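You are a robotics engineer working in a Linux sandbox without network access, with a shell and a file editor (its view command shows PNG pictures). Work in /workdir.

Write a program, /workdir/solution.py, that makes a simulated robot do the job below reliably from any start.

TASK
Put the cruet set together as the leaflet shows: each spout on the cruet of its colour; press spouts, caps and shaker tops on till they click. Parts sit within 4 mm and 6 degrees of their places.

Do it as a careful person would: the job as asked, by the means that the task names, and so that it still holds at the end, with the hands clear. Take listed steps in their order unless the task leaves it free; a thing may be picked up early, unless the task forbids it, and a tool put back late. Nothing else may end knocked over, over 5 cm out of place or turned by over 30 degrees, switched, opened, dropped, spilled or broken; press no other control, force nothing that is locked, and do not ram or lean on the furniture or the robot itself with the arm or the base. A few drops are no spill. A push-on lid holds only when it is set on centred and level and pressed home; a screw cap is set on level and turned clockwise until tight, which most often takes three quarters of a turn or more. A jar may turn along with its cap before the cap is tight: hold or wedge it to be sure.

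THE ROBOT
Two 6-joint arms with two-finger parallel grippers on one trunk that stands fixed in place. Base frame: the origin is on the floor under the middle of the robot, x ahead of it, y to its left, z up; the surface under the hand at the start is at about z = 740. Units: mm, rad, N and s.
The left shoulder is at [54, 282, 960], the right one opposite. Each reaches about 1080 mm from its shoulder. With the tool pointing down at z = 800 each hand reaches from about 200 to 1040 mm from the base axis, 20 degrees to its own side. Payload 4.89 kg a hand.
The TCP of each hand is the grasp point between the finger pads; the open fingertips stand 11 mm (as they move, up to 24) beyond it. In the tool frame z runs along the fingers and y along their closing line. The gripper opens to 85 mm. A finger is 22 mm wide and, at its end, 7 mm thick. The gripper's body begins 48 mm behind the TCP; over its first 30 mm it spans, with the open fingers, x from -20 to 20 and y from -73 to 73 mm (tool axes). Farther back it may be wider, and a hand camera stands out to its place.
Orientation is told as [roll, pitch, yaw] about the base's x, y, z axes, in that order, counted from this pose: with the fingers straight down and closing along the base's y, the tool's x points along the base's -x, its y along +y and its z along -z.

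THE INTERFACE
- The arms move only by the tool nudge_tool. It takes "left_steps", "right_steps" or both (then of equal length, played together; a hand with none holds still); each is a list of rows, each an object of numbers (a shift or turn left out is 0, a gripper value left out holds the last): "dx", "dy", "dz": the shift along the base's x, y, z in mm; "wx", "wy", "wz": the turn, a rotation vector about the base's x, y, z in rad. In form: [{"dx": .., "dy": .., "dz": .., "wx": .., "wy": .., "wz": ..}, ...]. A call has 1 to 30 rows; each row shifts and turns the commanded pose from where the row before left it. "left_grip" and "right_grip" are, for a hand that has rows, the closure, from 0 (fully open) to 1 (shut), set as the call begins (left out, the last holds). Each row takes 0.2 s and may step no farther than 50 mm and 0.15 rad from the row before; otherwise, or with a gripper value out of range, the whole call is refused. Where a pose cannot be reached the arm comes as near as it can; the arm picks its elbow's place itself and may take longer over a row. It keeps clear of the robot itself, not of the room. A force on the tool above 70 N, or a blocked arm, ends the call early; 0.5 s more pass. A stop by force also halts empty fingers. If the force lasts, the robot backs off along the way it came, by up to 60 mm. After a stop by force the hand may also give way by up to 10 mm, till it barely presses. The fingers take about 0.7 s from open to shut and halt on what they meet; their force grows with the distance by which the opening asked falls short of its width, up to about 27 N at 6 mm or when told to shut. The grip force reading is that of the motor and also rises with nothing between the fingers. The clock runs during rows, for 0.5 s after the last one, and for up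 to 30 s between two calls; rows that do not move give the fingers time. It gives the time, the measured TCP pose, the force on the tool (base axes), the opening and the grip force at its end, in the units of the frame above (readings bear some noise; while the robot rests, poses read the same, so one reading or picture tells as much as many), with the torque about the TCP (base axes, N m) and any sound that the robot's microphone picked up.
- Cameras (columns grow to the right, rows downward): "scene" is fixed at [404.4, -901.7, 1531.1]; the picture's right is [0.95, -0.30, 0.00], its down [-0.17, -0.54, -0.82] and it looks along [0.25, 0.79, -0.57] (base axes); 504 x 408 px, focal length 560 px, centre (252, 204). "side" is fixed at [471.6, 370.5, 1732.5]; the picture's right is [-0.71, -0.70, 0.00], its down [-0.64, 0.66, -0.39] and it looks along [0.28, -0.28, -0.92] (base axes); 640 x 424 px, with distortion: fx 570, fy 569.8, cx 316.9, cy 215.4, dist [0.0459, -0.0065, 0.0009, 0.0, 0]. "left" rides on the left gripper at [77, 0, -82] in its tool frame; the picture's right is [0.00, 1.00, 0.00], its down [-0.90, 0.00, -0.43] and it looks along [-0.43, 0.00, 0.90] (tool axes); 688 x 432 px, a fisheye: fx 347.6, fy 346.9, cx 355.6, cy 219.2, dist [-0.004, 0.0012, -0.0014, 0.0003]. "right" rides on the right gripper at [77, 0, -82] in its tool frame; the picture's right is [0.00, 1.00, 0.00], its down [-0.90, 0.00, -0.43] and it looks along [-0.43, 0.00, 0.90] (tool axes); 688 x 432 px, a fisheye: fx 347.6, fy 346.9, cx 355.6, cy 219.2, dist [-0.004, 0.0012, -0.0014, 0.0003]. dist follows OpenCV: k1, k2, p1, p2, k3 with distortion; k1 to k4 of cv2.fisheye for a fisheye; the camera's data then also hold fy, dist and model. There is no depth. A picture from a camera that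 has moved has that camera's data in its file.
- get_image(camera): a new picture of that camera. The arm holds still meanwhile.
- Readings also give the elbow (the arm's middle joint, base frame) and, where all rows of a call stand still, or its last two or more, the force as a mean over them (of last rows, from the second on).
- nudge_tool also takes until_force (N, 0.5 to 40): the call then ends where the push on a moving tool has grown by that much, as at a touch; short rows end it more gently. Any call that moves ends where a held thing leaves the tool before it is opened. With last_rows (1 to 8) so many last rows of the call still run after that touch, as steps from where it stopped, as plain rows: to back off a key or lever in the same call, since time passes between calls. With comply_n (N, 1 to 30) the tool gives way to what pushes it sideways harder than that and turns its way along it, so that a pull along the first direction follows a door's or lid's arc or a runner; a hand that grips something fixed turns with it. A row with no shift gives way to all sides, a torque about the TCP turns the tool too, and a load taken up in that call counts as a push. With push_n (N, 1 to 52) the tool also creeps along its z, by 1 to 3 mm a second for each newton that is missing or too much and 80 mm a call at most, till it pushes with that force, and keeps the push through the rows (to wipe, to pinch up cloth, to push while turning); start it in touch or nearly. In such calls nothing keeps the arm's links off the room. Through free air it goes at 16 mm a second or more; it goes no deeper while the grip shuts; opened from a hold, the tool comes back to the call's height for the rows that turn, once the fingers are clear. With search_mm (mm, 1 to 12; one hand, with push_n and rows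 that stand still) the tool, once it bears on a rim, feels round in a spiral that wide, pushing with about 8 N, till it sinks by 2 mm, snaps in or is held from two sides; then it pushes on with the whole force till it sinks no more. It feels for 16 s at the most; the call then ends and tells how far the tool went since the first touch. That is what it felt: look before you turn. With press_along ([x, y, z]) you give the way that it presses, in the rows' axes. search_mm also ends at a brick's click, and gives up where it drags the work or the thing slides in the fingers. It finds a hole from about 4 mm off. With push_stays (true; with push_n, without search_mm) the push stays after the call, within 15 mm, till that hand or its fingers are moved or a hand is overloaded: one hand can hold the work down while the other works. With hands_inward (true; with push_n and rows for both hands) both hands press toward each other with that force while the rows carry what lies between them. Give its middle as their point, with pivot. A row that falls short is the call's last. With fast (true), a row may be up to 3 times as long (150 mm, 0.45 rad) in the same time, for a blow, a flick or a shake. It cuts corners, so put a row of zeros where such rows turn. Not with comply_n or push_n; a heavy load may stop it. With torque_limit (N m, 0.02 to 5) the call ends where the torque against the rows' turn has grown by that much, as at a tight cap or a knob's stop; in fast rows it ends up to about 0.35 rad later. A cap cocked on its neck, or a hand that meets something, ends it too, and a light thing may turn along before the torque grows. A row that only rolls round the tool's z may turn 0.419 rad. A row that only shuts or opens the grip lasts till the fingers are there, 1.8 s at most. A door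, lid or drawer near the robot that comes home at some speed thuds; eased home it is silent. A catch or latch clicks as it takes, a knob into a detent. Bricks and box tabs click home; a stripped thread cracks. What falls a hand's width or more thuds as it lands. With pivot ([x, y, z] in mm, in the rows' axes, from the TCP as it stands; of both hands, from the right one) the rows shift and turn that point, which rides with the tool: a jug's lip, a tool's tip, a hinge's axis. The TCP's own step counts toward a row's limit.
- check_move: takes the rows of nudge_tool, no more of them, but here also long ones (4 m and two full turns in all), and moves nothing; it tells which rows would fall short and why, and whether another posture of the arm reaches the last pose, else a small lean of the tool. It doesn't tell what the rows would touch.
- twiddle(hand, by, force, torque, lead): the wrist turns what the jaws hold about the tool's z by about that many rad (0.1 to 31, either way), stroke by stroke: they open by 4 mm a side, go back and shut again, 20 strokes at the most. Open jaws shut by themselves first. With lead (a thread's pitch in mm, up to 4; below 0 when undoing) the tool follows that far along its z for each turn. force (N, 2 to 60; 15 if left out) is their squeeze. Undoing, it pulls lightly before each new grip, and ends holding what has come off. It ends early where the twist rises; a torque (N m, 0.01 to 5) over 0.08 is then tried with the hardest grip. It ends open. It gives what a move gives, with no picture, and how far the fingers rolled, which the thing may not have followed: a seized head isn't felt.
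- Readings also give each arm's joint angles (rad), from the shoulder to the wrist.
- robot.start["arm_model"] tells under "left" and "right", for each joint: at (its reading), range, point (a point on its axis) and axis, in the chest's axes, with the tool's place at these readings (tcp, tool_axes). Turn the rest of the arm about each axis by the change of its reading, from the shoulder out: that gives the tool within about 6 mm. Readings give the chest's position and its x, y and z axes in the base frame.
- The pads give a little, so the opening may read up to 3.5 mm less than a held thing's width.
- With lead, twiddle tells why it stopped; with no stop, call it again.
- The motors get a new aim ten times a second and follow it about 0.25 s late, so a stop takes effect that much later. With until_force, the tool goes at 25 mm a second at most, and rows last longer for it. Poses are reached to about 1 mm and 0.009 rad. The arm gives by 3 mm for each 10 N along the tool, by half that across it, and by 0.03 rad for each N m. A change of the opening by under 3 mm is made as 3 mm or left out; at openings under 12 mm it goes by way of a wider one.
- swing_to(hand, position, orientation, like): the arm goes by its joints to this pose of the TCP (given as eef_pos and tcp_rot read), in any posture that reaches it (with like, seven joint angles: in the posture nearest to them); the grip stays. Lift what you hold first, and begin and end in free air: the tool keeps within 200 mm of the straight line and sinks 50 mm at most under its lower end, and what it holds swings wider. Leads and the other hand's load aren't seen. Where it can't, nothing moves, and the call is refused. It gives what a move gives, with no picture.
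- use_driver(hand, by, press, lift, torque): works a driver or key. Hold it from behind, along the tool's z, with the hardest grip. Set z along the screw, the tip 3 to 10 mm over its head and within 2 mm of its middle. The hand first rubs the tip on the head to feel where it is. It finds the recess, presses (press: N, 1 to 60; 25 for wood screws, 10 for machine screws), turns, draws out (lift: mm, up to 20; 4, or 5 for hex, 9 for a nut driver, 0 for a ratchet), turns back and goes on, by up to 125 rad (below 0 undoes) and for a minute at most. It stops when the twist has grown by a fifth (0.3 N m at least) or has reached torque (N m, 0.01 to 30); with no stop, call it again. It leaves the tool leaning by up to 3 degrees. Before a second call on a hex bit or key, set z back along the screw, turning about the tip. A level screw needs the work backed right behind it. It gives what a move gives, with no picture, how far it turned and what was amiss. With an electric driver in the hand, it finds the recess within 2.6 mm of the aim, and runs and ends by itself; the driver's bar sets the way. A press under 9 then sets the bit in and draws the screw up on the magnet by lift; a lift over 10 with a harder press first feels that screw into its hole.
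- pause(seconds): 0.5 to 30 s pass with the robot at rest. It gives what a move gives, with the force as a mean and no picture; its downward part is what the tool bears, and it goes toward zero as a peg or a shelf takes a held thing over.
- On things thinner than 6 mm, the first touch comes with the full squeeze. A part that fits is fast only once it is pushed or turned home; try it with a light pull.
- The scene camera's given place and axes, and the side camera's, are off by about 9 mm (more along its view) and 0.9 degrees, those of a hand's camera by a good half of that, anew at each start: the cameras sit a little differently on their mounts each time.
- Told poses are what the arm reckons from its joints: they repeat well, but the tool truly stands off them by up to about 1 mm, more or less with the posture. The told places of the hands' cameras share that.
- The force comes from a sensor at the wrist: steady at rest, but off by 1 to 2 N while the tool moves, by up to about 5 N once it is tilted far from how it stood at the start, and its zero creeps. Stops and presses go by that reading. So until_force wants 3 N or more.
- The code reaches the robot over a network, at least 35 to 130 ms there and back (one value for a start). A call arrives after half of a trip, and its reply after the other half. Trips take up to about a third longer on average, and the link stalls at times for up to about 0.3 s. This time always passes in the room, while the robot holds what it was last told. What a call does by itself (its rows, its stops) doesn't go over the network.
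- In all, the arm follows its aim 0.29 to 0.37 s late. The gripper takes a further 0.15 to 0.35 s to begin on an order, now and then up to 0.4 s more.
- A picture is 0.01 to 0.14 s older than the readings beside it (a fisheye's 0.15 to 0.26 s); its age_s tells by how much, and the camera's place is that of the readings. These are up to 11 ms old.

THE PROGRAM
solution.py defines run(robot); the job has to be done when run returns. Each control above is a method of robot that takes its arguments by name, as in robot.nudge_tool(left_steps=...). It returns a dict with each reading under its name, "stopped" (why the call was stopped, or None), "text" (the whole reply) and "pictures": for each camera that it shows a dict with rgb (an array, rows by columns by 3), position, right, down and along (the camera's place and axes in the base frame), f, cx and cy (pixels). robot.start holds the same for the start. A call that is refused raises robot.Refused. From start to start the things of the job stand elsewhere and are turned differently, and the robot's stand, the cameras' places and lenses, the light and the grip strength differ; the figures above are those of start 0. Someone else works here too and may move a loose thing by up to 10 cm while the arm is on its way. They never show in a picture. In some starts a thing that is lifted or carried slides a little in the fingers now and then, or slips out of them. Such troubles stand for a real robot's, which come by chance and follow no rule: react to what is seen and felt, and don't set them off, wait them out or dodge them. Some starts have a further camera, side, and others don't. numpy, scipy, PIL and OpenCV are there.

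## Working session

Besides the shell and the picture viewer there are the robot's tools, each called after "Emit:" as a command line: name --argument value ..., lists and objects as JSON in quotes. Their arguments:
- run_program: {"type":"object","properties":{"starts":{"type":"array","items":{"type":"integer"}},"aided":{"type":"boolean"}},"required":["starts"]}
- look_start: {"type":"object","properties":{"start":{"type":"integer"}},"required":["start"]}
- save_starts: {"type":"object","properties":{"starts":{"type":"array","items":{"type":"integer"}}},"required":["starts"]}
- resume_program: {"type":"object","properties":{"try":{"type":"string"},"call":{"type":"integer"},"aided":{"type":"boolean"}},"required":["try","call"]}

Start 0 reads:
t: 0.0
left_eef_pos: [672.3, 259.7, 1067.6]
left_tcp_rot: [0.0, -0.002, 0.0]
left_wrist_force: [0.0, 0.0, 0.0]
left_wrist_torque: [0.0, 0.0, 0.0]
left_gripper_width: 85.2
left_grip_force: 0.0
left_joint angles: [0.042, 0.311, 0.0, 1.4, 1.712, 1.571, 0.044]
left_elbow: [189.9, 407.0, 1365.0]
right_eef_pos: [560.8, -193.6, 1058.1]
right_tcp_rot: [0.0, 0.0, 0.0]
right_wrist_force: [0.0, 0.0, 0.0]
right_wrist_torque: [0.0, 0.0, 0.0]
right_gripper_width: 85.2
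right_grip_force: 0.1
right_joint angles: [0.178, 0.117, 0.0, 1.665, 1.782, 1.571, 0.178]
right_elbow: [108.0, -403.9, 1382.1]
chest position: [0.1, 0.0, 960.0]
chest axes: [[1.0, -0.0002, 0.0], [0.0002, 1.0, 0.0], [0.0, 0.0, 1.0]]
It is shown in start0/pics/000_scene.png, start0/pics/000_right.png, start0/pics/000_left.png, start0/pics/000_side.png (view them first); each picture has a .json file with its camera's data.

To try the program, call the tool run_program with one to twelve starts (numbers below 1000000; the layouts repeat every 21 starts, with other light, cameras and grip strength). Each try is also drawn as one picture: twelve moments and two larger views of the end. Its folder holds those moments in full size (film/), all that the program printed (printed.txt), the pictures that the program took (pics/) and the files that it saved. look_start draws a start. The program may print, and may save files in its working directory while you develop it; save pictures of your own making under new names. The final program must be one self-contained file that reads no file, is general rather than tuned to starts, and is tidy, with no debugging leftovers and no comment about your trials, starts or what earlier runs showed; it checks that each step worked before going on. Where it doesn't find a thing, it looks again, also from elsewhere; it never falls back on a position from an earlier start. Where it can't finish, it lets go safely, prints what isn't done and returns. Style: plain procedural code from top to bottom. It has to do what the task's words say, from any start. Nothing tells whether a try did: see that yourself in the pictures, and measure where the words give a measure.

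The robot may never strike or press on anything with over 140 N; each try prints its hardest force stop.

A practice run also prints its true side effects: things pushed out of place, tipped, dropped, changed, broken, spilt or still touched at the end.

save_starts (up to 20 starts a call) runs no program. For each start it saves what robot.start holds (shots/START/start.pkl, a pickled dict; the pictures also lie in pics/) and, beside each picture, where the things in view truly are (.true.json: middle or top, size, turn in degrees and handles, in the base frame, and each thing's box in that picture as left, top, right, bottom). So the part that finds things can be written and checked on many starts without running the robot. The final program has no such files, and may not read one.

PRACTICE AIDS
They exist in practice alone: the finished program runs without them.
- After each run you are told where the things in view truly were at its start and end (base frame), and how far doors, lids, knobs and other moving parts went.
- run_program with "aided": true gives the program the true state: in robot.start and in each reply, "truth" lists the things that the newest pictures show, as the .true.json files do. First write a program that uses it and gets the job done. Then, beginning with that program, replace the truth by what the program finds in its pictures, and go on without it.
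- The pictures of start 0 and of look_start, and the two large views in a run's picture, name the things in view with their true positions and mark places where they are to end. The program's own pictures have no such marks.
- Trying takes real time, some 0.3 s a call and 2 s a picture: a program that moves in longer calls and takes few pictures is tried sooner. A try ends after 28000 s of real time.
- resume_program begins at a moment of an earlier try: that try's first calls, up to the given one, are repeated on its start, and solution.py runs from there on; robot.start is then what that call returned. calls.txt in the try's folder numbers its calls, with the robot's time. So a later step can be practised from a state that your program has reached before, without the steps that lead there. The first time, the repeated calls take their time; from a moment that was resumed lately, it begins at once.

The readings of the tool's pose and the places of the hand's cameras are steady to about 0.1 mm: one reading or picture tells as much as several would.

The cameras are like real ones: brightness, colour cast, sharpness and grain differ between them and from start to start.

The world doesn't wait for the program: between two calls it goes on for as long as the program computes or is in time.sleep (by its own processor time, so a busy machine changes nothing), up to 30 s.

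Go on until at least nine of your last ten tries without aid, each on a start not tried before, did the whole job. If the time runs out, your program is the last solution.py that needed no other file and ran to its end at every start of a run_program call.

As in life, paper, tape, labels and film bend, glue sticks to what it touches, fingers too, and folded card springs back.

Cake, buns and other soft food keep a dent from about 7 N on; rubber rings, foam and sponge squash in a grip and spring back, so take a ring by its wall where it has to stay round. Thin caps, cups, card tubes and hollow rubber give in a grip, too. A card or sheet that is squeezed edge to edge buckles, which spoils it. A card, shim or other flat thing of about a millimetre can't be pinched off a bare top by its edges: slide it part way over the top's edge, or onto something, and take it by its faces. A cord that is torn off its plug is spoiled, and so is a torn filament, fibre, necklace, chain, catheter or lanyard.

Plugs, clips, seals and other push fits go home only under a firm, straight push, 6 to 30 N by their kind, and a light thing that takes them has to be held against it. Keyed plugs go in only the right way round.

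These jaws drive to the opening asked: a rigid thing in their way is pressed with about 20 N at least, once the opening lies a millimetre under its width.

```bash
cd /workdir; ls -laR . | head -50; nproc; free -g; python3 -c "import numpy, scipy, cv2, PIL; print(numpy.__version__, scipy.__version__, cv2.__version__, PIL.__version__)"; python3 --version
```

```text
.:
total 16
drwxr-xr-x  4 agent agent 4096 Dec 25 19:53 .
drwxr-xr-x 22 root  root  4096 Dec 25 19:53 ..
drwxr-xr-x  2 agent agent 4096 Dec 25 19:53 pics
drwxr-xr-x  3 agent agent 4096 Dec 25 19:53 start0

./pics:
total 8
drwxr-xr-x 2 agent agent 4096 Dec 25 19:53 .
drwxr-xr-x 4 agent agent 4096 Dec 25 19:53 ..

./start0:
total 12
drwxr-xr-x 3 agent agent 4096 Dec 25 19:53 .
drwxr-xr-x 4 agent agent 4096 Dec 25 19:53 ..
drwxr-xr-x 2 agent agent 4096 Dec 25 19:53 pics

./start0/pics:
total 1612
drwxr-xr-x 2 agent agent   4096 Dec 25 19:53 .
drwxr-xr-x 3 agent agent   4096 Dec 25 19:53 ..
-rw-r--r-- 1 agent agent    267 Jan  1  1970 000_left.json
-rw-r--r-- 1 agent agent 424859 Jan  1  1970 000_left.png
-rw-r--r-- 1 agent agent    272 Jan  1  1970 000_right.json
-rw-r--r-- 1 agent agent 464060 Jan  1  1970 000_right.png
-rw-r--r-- 1 agent agent    195 Jan  1  1970 000_scene.json
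-rw-r--r-- 1 agent agent 350256 Jan  1  1970 000_scene.png
-rw-r--r-- 1 agent agent    272 Jan  1  1970 000_side.json
-rw-r--r-- 1 agent agent 377185 Jan  1  1970 000_side.png
2
               total        used        free      shared  buff/cache   available
Mem:               3           0           3           0           0           3
Swap:              0           0           0
2.3.5 1.16.1 4.12.0 12.3.0
Python 3.13.15
```

View /workdir/start0/pics/000_scene.png

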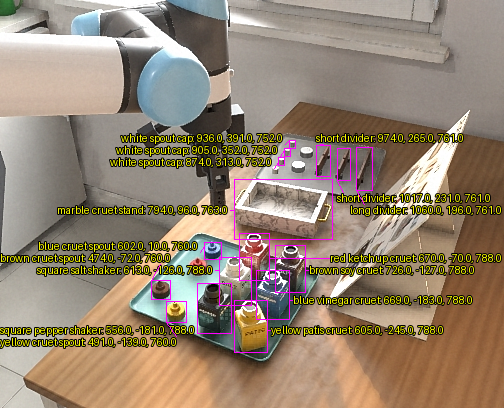

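View /workdir/start0/pics/000_right.png

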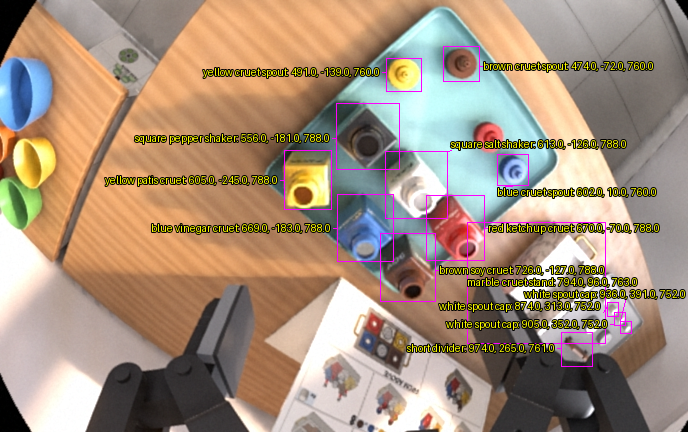

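View /workdir/start0/pics/000_left.png

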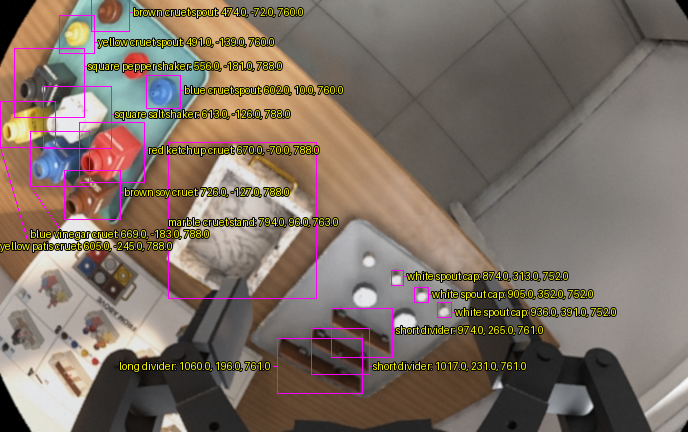

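View /workdir/start0/pics/000_side.png

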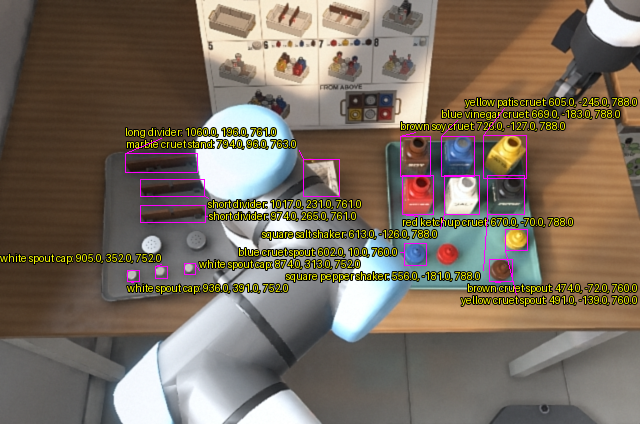

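Emit:
save_starts --starts '[0,1,2,3,4,5,6,7,8,9,10,11,12,13,14,15,16,17,18,19]'

```text
shots/0: start.pkl, pics/000_scene.true.json, pics/000_right.true.json, pics/000_left.true.json, pics/000_side.true.json
shots/1: start.pkl, pics/000_scene.true.json, pics/000_right.true.json, pics/000_left.true.json, pics/000_side.true.json
shots/2: start.pkl, pics/000_scene.true.json, pics/000_right.true.json, pics/000_left.true.json, pics/000_side.true.json
shots/3: start.pkl, pics/000_scene.true.json, pics/000_right.true.json, pics/000_left.true.json, pics/000_side.true.json
shots/4: start.pkl, pics/000_scene.true.json, pics/000_right.true.json, pics/000_left.true.json, pics/000_side.true.json
shots/5: start.pkl, pics/000_scene.true.json, pics/000_right.true.json, pics/000_left.true.json, pics/000_side.true.json
shots/6: start.pkl, pics/000_scene.true.json, pics/000_right.true.json, pics/000_left.true.json, pics/000_side.true.json
shots/7: start.pkl, pics/000_scene.true.json, pics/000_right.true.json, pics/000_left.true.json, pics/000_side.true.json
shots/8: start.pkl, pics/000_scene.true.json, pics/000_right.true.json, pics/000_left.true.json, pics/000_side.true.json
shots/9: start.pkl, pics/000_scene.true.json, pics/000_right.true.json, pics/000_left.true.json, pics/000_side.true.json
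shots/10: start.pkl, pics/000_scene.true.json, pics/000_right.true.json, pics/000_left.true.json, pics/000_side.true.json
shots/11: start.pkl, pics/000_scene.true.json, pics/000_right.true.json, pics/000_left.true.json, pics/000_side.true.json
shots/12: start.pkl, pics/000_scene.true.json, pics/000_right.true.json, pics/000_left.true.json, pics/000_side.true.json
shots/13: start.pkl, pics/000_scene.true.json, pics/000_right.true.json, pics/000_left.true.json, pics/000_side.true.json
shots/14: start.pkl, pics/000_scene.true.json, pics/000_right.true.json, pics/000_left.true.json, pics/000_side.true.json
shots/15: start.pkl, pics/000_scene.true.json, pics/000_right.true.json, pics/000_left.true.json, pics/000_side.true.json
shots/16: start.pkl, pics/000_scene.true.json, pics/000_right.true.json, pics/000_left.true.json, pics/000_side.true.json
shots/17: start.pkl, pics/000_scene.true.json, pics/000_right.true.json, pics/000_left.true.json, pics/000_side.true.json
shots/18: start.pkl, pics/000_scene.true.json, pics/000_right.true.json, pics/000_left.true.json, pics/000_side.true.json
shots/19: start.pkl, pics/000_scene.true.json, pics/000_right.true.json, pics/000_left.true.json, pics/000_side.true.json
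```

```bash
cd /workdir; cat start0/pics/*.json; ls -R shots | head -40
```

```text
{"position": [595.0, 260.3, 1149.6], "right": [0.0, 1.0, -0.0005], "down": [0.9022, 0.0003, 0.4314], "along": [0.4314, -0.0005, -0.9022], "f": 347.6, "cx": 355.6, "cy": 219.2, "fy": 346.9, "dist": [-0.004, 0.0012, -0.0014, 0.0003], "model": "fisheye", "age_s": 0.183}{"position": [484.4, -194.5, 1138.4], "right": [0.0005, 1.0, -0.0006], "down": [0.9029, -0.0001, 0.4298], "along": [0.4298, -0.0008, -0.9029], "f": 347.6, "cx": 355.6, "cy": 219.2, "fy": 346.9, "dist": [-0.004, 0.0012, -0.0014, 0.0003], "model": "fisheye", "age_s": 0.211}{"position": [404.4, -901.7, 1531.1], "right": [0.9538, -0.3004, 0.0], "down": [-0.17, -0.5397, -0.8245], "along": [0.2477, 0.7864, -0.5658], "f": 560.5, "cx": 252.0, "cy": 204.0, "age_s": 0.079}{"position": [471.6, 370.5, 1732.5], "right": [-0.7128, -0.7013, 0.0], "down": [-0.6447, 0.6553, -0.3937], "along": [0.2761, -0.2806, -0.9192], "f": 570.0, "cx": 316.9, "cy": 215.4, "fy": 569.8, "dist": [0.0459, -0.0065, 0.0009, 0.0, 0], "model": "radial", "age_s": 0.129}shots:
0
1
10
11
12
13
14
15
16
17
18
19
2
3
4
5
6
7
8
9

shots/0:
pics
start.pkl

shots/0/pics:
000_left.json
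000_left.png
000_left.true.json
000_right.json
000_right.png
000_right.true.json
000_scene.json
000_scene.png
000_scene.true.json
000_side.json
000_side.png
000_side.true.json
```

```bash
cd /workdir; cat shots/0/pics/000_scene.true.json; echo; python3 -c "
import pickle
s=pickle.load(open('shots/0/start.pkl','rb'))
for k,v in s.items():
    if k=='pictures':
        for c,p in v.items(): print(c,{a:(b if a!='rgb' else b.shape) for a,b in p.items()})
    else: print(k,':',v)
"
```

```text
{"time_s": 0.0, "things": [{"name": "marble cruet stand", "centre": [794.0, 96.0, 763.0], "size": [228.0, 130.0, 46.0], "yaw": 143.0, "tilt": 0, "foot_top_z": [740.0, 786.0], "box": [234, 179, 332, 239]}, {"name": "short divider", "centre": [974.0, 265.0, 761.0], "size": [112.0, 6.0, 34.0], "yaw": -129.0, "tilt": 0, "foot_top_z": [744.0, 778.0], "box": [316, 145, 330, 176]}, {"name": "short divider", "centre": [1017.0, 231.0, 761.0], "size": [112.0, 6.0, 34.0], "yaw": -129.0, "tilt": 0, "foot_top_z": [744.0, 778.0], "box": [337, 148, 350, 180]}, {"name": "long divider", "centre": [1060.0, 196.0, 761.0], "size": [168.0, 6.0, 34.0], "yaw": -129.0, "tilt": 0, "foot_top_z": [744.0, 778.0], "box": [356, 147, 372, 190]}, {"name": "brown soy cruet", "centre": [726.0, -127.0, 788.0], "size": [47.0, 47.0, 88.0], "yaw": -136.0, "tilt": 0, "foot_top_z": [744.0, 832.0], "box": [275, 245, 305, 292]}, {"name": "blue vinegar cruet", "centre": [669.0, -183.0, 788.0], "size": [47.0, 47.0, 88.0], "yaw": -136.0, "tilt": 0, "foot_top_z": [744.0, 832.0], "box": [256, 270, 289, 319]}, {"name": "yellow patis cruet", "centre": [605.0, -245.0, 788.0], "size": [47.0, 47.0, 88.0], "yaw": 180.0, "tilt": 0, "foot_top_z": [744.0, 832.0], "box": [234, 300, 267, 352]}, {"name": "red ketchup cruet", "centre": [670.0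, -70.0, 788.0], "size": [47.0, 47.0, 88.0], "yaw": -136.0, "tilt": 0, "foot_top_z": [744.0, 832.0], "box": [239, 233, 269, 280]}, {"name": "square salt shaker", "centre": [613.0, -126.0, 788.0], "size": [47.0, 47.0, 88.0], "yaw": -136.0, "tilt": 0, "foot_top_z": [744.0, 832.0], "box": [219, 257, 251, 305]}, {"name": "square pepper shaker", "centre": [556.0, -181.0, 788.0], "size": [47.0, 47.0, 88.0], "yaw": -136.0, "tilt": 0, "foot_top_z": [744.0, 832.0], "box": [197, 283, 231, 333]}, {"name": "brown cruet spout", "centre": [474.0, -72.0, 760.0], "size": [36.0, 36.0, 32.0], "yaw": -27.0, "tilt": 0, "foot_top_z": [744.0, 776.0], "box": [151, 280, 170, 299]}, {"name": "white spout cap", "centre": [936.0, 391.0, 752.0], "size": [16.0, 16.0, 16.0], "yaw": -129.0, "tilt": 0, "foot_top_z": [744.0, 760.0], "box": [289, 140, 295, 148]}, {"name": "blue cruet spout", "centre": [602.0, 10.0, 760.0], "size": [36.0, 36.0, 32.0], "yaw": -136.0, "tilt": 0, "foot_top_z": [744.0, 776.0], "box": [204, 242, 221, 259]}, {"name": "white spout cap", "centre": [905.0, 352.0, 752.0], "size": [16.0, 16.0, 16.0], "yaw": -129.0, "tilt": 0, "foot_top_z": [744.0, 760.0], "box": [284, 148, 290, 156]}, {"name": "yellow cruet spout", "centre": [491.0, -139.0, 760.0], "size": [36.0, 36.0, 32.0], "yaw": 55.0, "tilt": 0, "foot_top_z": [744.0, 776.0], "box": [166, 301, 186, 322]}, {"name": "white spout cap", "centre": [874.0, 313.0, 752.0], "size": [16.0, 16.0, 16.0], "yaw": -129.0, "tilt": 0, "foot_top_z": [744.0, 760.0], "box": [278, 157, 284, 165]}]}
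stopped : None
text : t: 0.0
left_eef_pos: [672.3, 259.7, 1067.6]
left_tcp_rot: [0.0, -0.002, 0.0]
left_wrist_force: [0.0, 0.0, 0.0]
left_wrist_torque: [0.0, 0.0, 0.0]
left_gripper_width: 85.2
left_grip_force: 0.0
left_joint angles: [0.042, 0.311, 0.0, 1.4, 1.712, 1.571, 0.044]
left_elbow: [189.9, 407.0, 1365.0]
right_eef_pos: [560.8, -193.6, 1058.1]
right_tcp_rot: [0.0, 0.0, 0.0]
right_wrist_force: [0.0, 0.0, 0.0]
right_wrist_torque: [0.0, 0.0, 0.0]
right_gripper_width: 85.2
right_grip_force: 0.1
right_joint angles: [0.178, 0.117, 0.0, 1.665, 1.782, 1.571, 0.178]
right_elbow: [108.0, -403.9, 1382.1]
chest position: [0.1, 0.0, 960.0]
chest axes: [[1.0, -0.0002, 0.0], [0.0002, 1.0, 0.0], [0.0, 0.0, 1.0]]
t : 0.0
left_eef_pos : [672.3, 259.7, 1067.6]
left_tcp_rot : [0.0, -0.002, 0.0]
left_wrist_force : [0.0, 0.0, 0.0]
left_wrist_torque : [0.0, 0.0, 0.0]
left_gripper_width : 85.2
left_grip_force : 0.0
left_joint angles : [0.042, 0.311, 0.0, 1.4, 1.712, 1.571, 0.044]
left_elbow : [189.9, 407.0, 1365.0]
right_eef_pos : [560.8, -193.6, 1058.1]
right_tcp_rot : [0.0, 0.0, 0.0]
right_wrist_force : [0.0, 0.0, 0.0]
right_wrist_torque : [0.0, 0.0, 0.0]
right_gripper_width : 85.2
right_grip_force : 0.1
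right_joint angles : [0.178, 0.117, 0.0, 1.665, 1.782, 1.571, 0.178]
right_elbow : [108.0, -403.9, 1382.1]
chest position : [0.1, 0.0, 960.0]
chest axes : [[1.0, -0.0002, 0.0], [0.0002, 1.0, 0.0], [0.0, 0.0, 1.0]]
scene {'position': array([ 404.4, -901.7, 1531.1]), 'right': array([ 0.9538, -0.3004,  0.    ]), 'down': array([-0.17  , -0.5397, -0.8245]), 'along': array([ 0.2477,  0.7864, -0.5658]), 'f': 560.5, 'cx': 252.0, 'cy': 204.0, 'age_s': 0.079, 'rgb': (408, 504, 3)}
right {'position': array([ 484.4, -194.5, 1138.4]), 'right': array([ 5.e-04,  1.e+00, -6.e-04]), 'down': array([ 9.029e-01, -1.000e-04,  4.298e-01]), 'along': array([ 4.298e-01, -8.000e-04, -9.029e-01]), 'f': 347.6, 'cx': 355.6, 'cy': 219.2, 'fy': 346.9, 'dist': array([-0.004 ,  0.0012, -0.0014,  0.0003]), 'model': 'fisheye', 'age_s': 0.211, 'rgb': (432, 688, 3)}
left {'position': array([ 595. ,  260.3, 1149.6]), 'right': array([ 0.e+00,  1.e+00, -5.e-04]), 'down': array([9.022e-01, 3.000e-04, 4.314e-01]), 'along': array([ 4.314e-01, -5.000e-04, -9.022e-01]), 'f': 347.6, 'cx': 355.6, 'cy': 219.2, 'fy': 346.9, 'dist': array([-0.004 ,  0.0012, -0.0014,  0.0003]), 'model': 'fisheye', 'age_s': 0.183, 'rgb': (432, 688, 3)}
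side {'position': array([ 471.6,  370.5, 1732.5]), 'right': array([-0.7128, -0.7013,  0.    ]), 'down': array([-0.6447,  0.6553, -0.3937]), 'along': array([ 0.2761, -0.2806, -0.9192]), 'f': 570.0, 'cx': 316.9, 'cy': 215.4, 'fy': 569.8, 'dist': array([ 0.0459, -0.0065,  0.0009,  0.    ,  0.    ]), 'model': 'radial', 'age_s': 0.129, 'rgb': (424, 640, 3)}
arm_model : {'left': {'at': [0.04259, 0.31102, 0.0, 1.40045, 1.71287, 1.57045, 0.04276], 'range': [[-2.96706, 2.96706], [-1.65806, 1.95477], [0.0, 0.0], [0.03491, 2.86234], [-1.15192, 4.76475], [-2.96706, 2.96706], [-3.05433, 3.05433]], 'point': [[60.0, 420.0, 0.0], [54.1, 282.1, 0.0], [54.1, 282.1, 0.0], [189.7, 407.5, 404.6], [577.4, 391.0, 349.6], [572.0, 264.1, 349.6], [672.1, 259.8, 249.8]], 'axis': [[0.0, 0.0, -1.0], [0.0425, 0.9991, 0.0], [0.0, 0.0, 0.0], [0.0425, 0.9991, 0.0], [-0.0425, -0.9991, 0.0], [0.9991, -0.0425, 0.0013], [-0.0013, 0.0003, 1.0]], 'slides': [False, False, False, False, False, False, False], 'tcp': [672.3, 259.8, 107.7], 'tool_axes': [[-1.0, -0.0003, -0.0013], [-0.0003, 1.0, -0.0003], [0.0013, -0.0003, -1.0]]}, 'right': {'at': [0.17837, 0.11711, 0.0, 1.66435, 1.78128, 1.57115, 0.17872], 'range': [[-2.96706, 2.96706], [-1.65806, 1.95477], [0.0, 0.0], [0.03491, 2.86234], [-1.15192, 4.76475], [-2.96706, 2.96706], [-3.05433, 3.05433]], 'point': [[60.0, -420.0, 0.0], [35.5, -284.2, 0.0], [35.5, -284.2, 0.0], [107.6, -404.3, 422.1], [484.9, -336.3, 340.1], [462.3, -211.3, 340.1], [560.7, -193.5, 240.1]], 'axis': [[0.0, 0.0, 1.0], [-0.1775, 0.9841, 0.0], [0.0, 0.0, 0.0], [-0.1775, 0.9841, 0.0], [0.1775, -0.9841, 0.0], [-0.9841, -0.1775, 0.0002], [-0.0002, -0.0003, -1.0]], 'slides': [False, False, False, False, False, False, False], 'tcp': [560.7, -193.6, 98.0], 'tool_axes': [[-1.0, 0.0002, 0.0002], [0.0002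, 1.0, -0.0003], [-0.0002, -0.0003, -1.0]]}}
```

```bash
cd /workdir; mkdir -p v; python3 -c "
from PIL import Image
for cam,name in (('scene','scene'),):
  for b in range(2):
    W=Image.new('RGB',(504*4,408*3))
    for i in range(12):
        k=b*12+i
        if k>19: break
        W.paste(Image.open(f'shots/{k}/pics/000_{cam}.png'),((i%4)*504,(i//4)*408))
    W.save(f'v/{name}{b}.png')
"; ls shots/*/pics/000_side.png
```

```text
shots/0/pics/000_side.png
shots/1/pics/000_side.png
shots/10/pics/000_side.png
shots/11/pics/000_side.png
shots/12/pics/000_side.png
shots/13/pics/000_side.png
shots/14/pics/000_side.png
shots/15/pics/000_side.png
shots/16/pics/000_side.png
shots/17/pics/000_side.png
shots/18/pics/000_side.png
shots/19/pics/000_side.png
shots/2/pics/000_side.png
shots/3/pics/000_side.png
shots/4/pics/000_side.png
shots/5/pics/000_side.png
shots/6/pics/000_side.png
shots/7/pics/000_side.png
shots/8/pics/000_side.png
shots/9/pics/000_side.png
```

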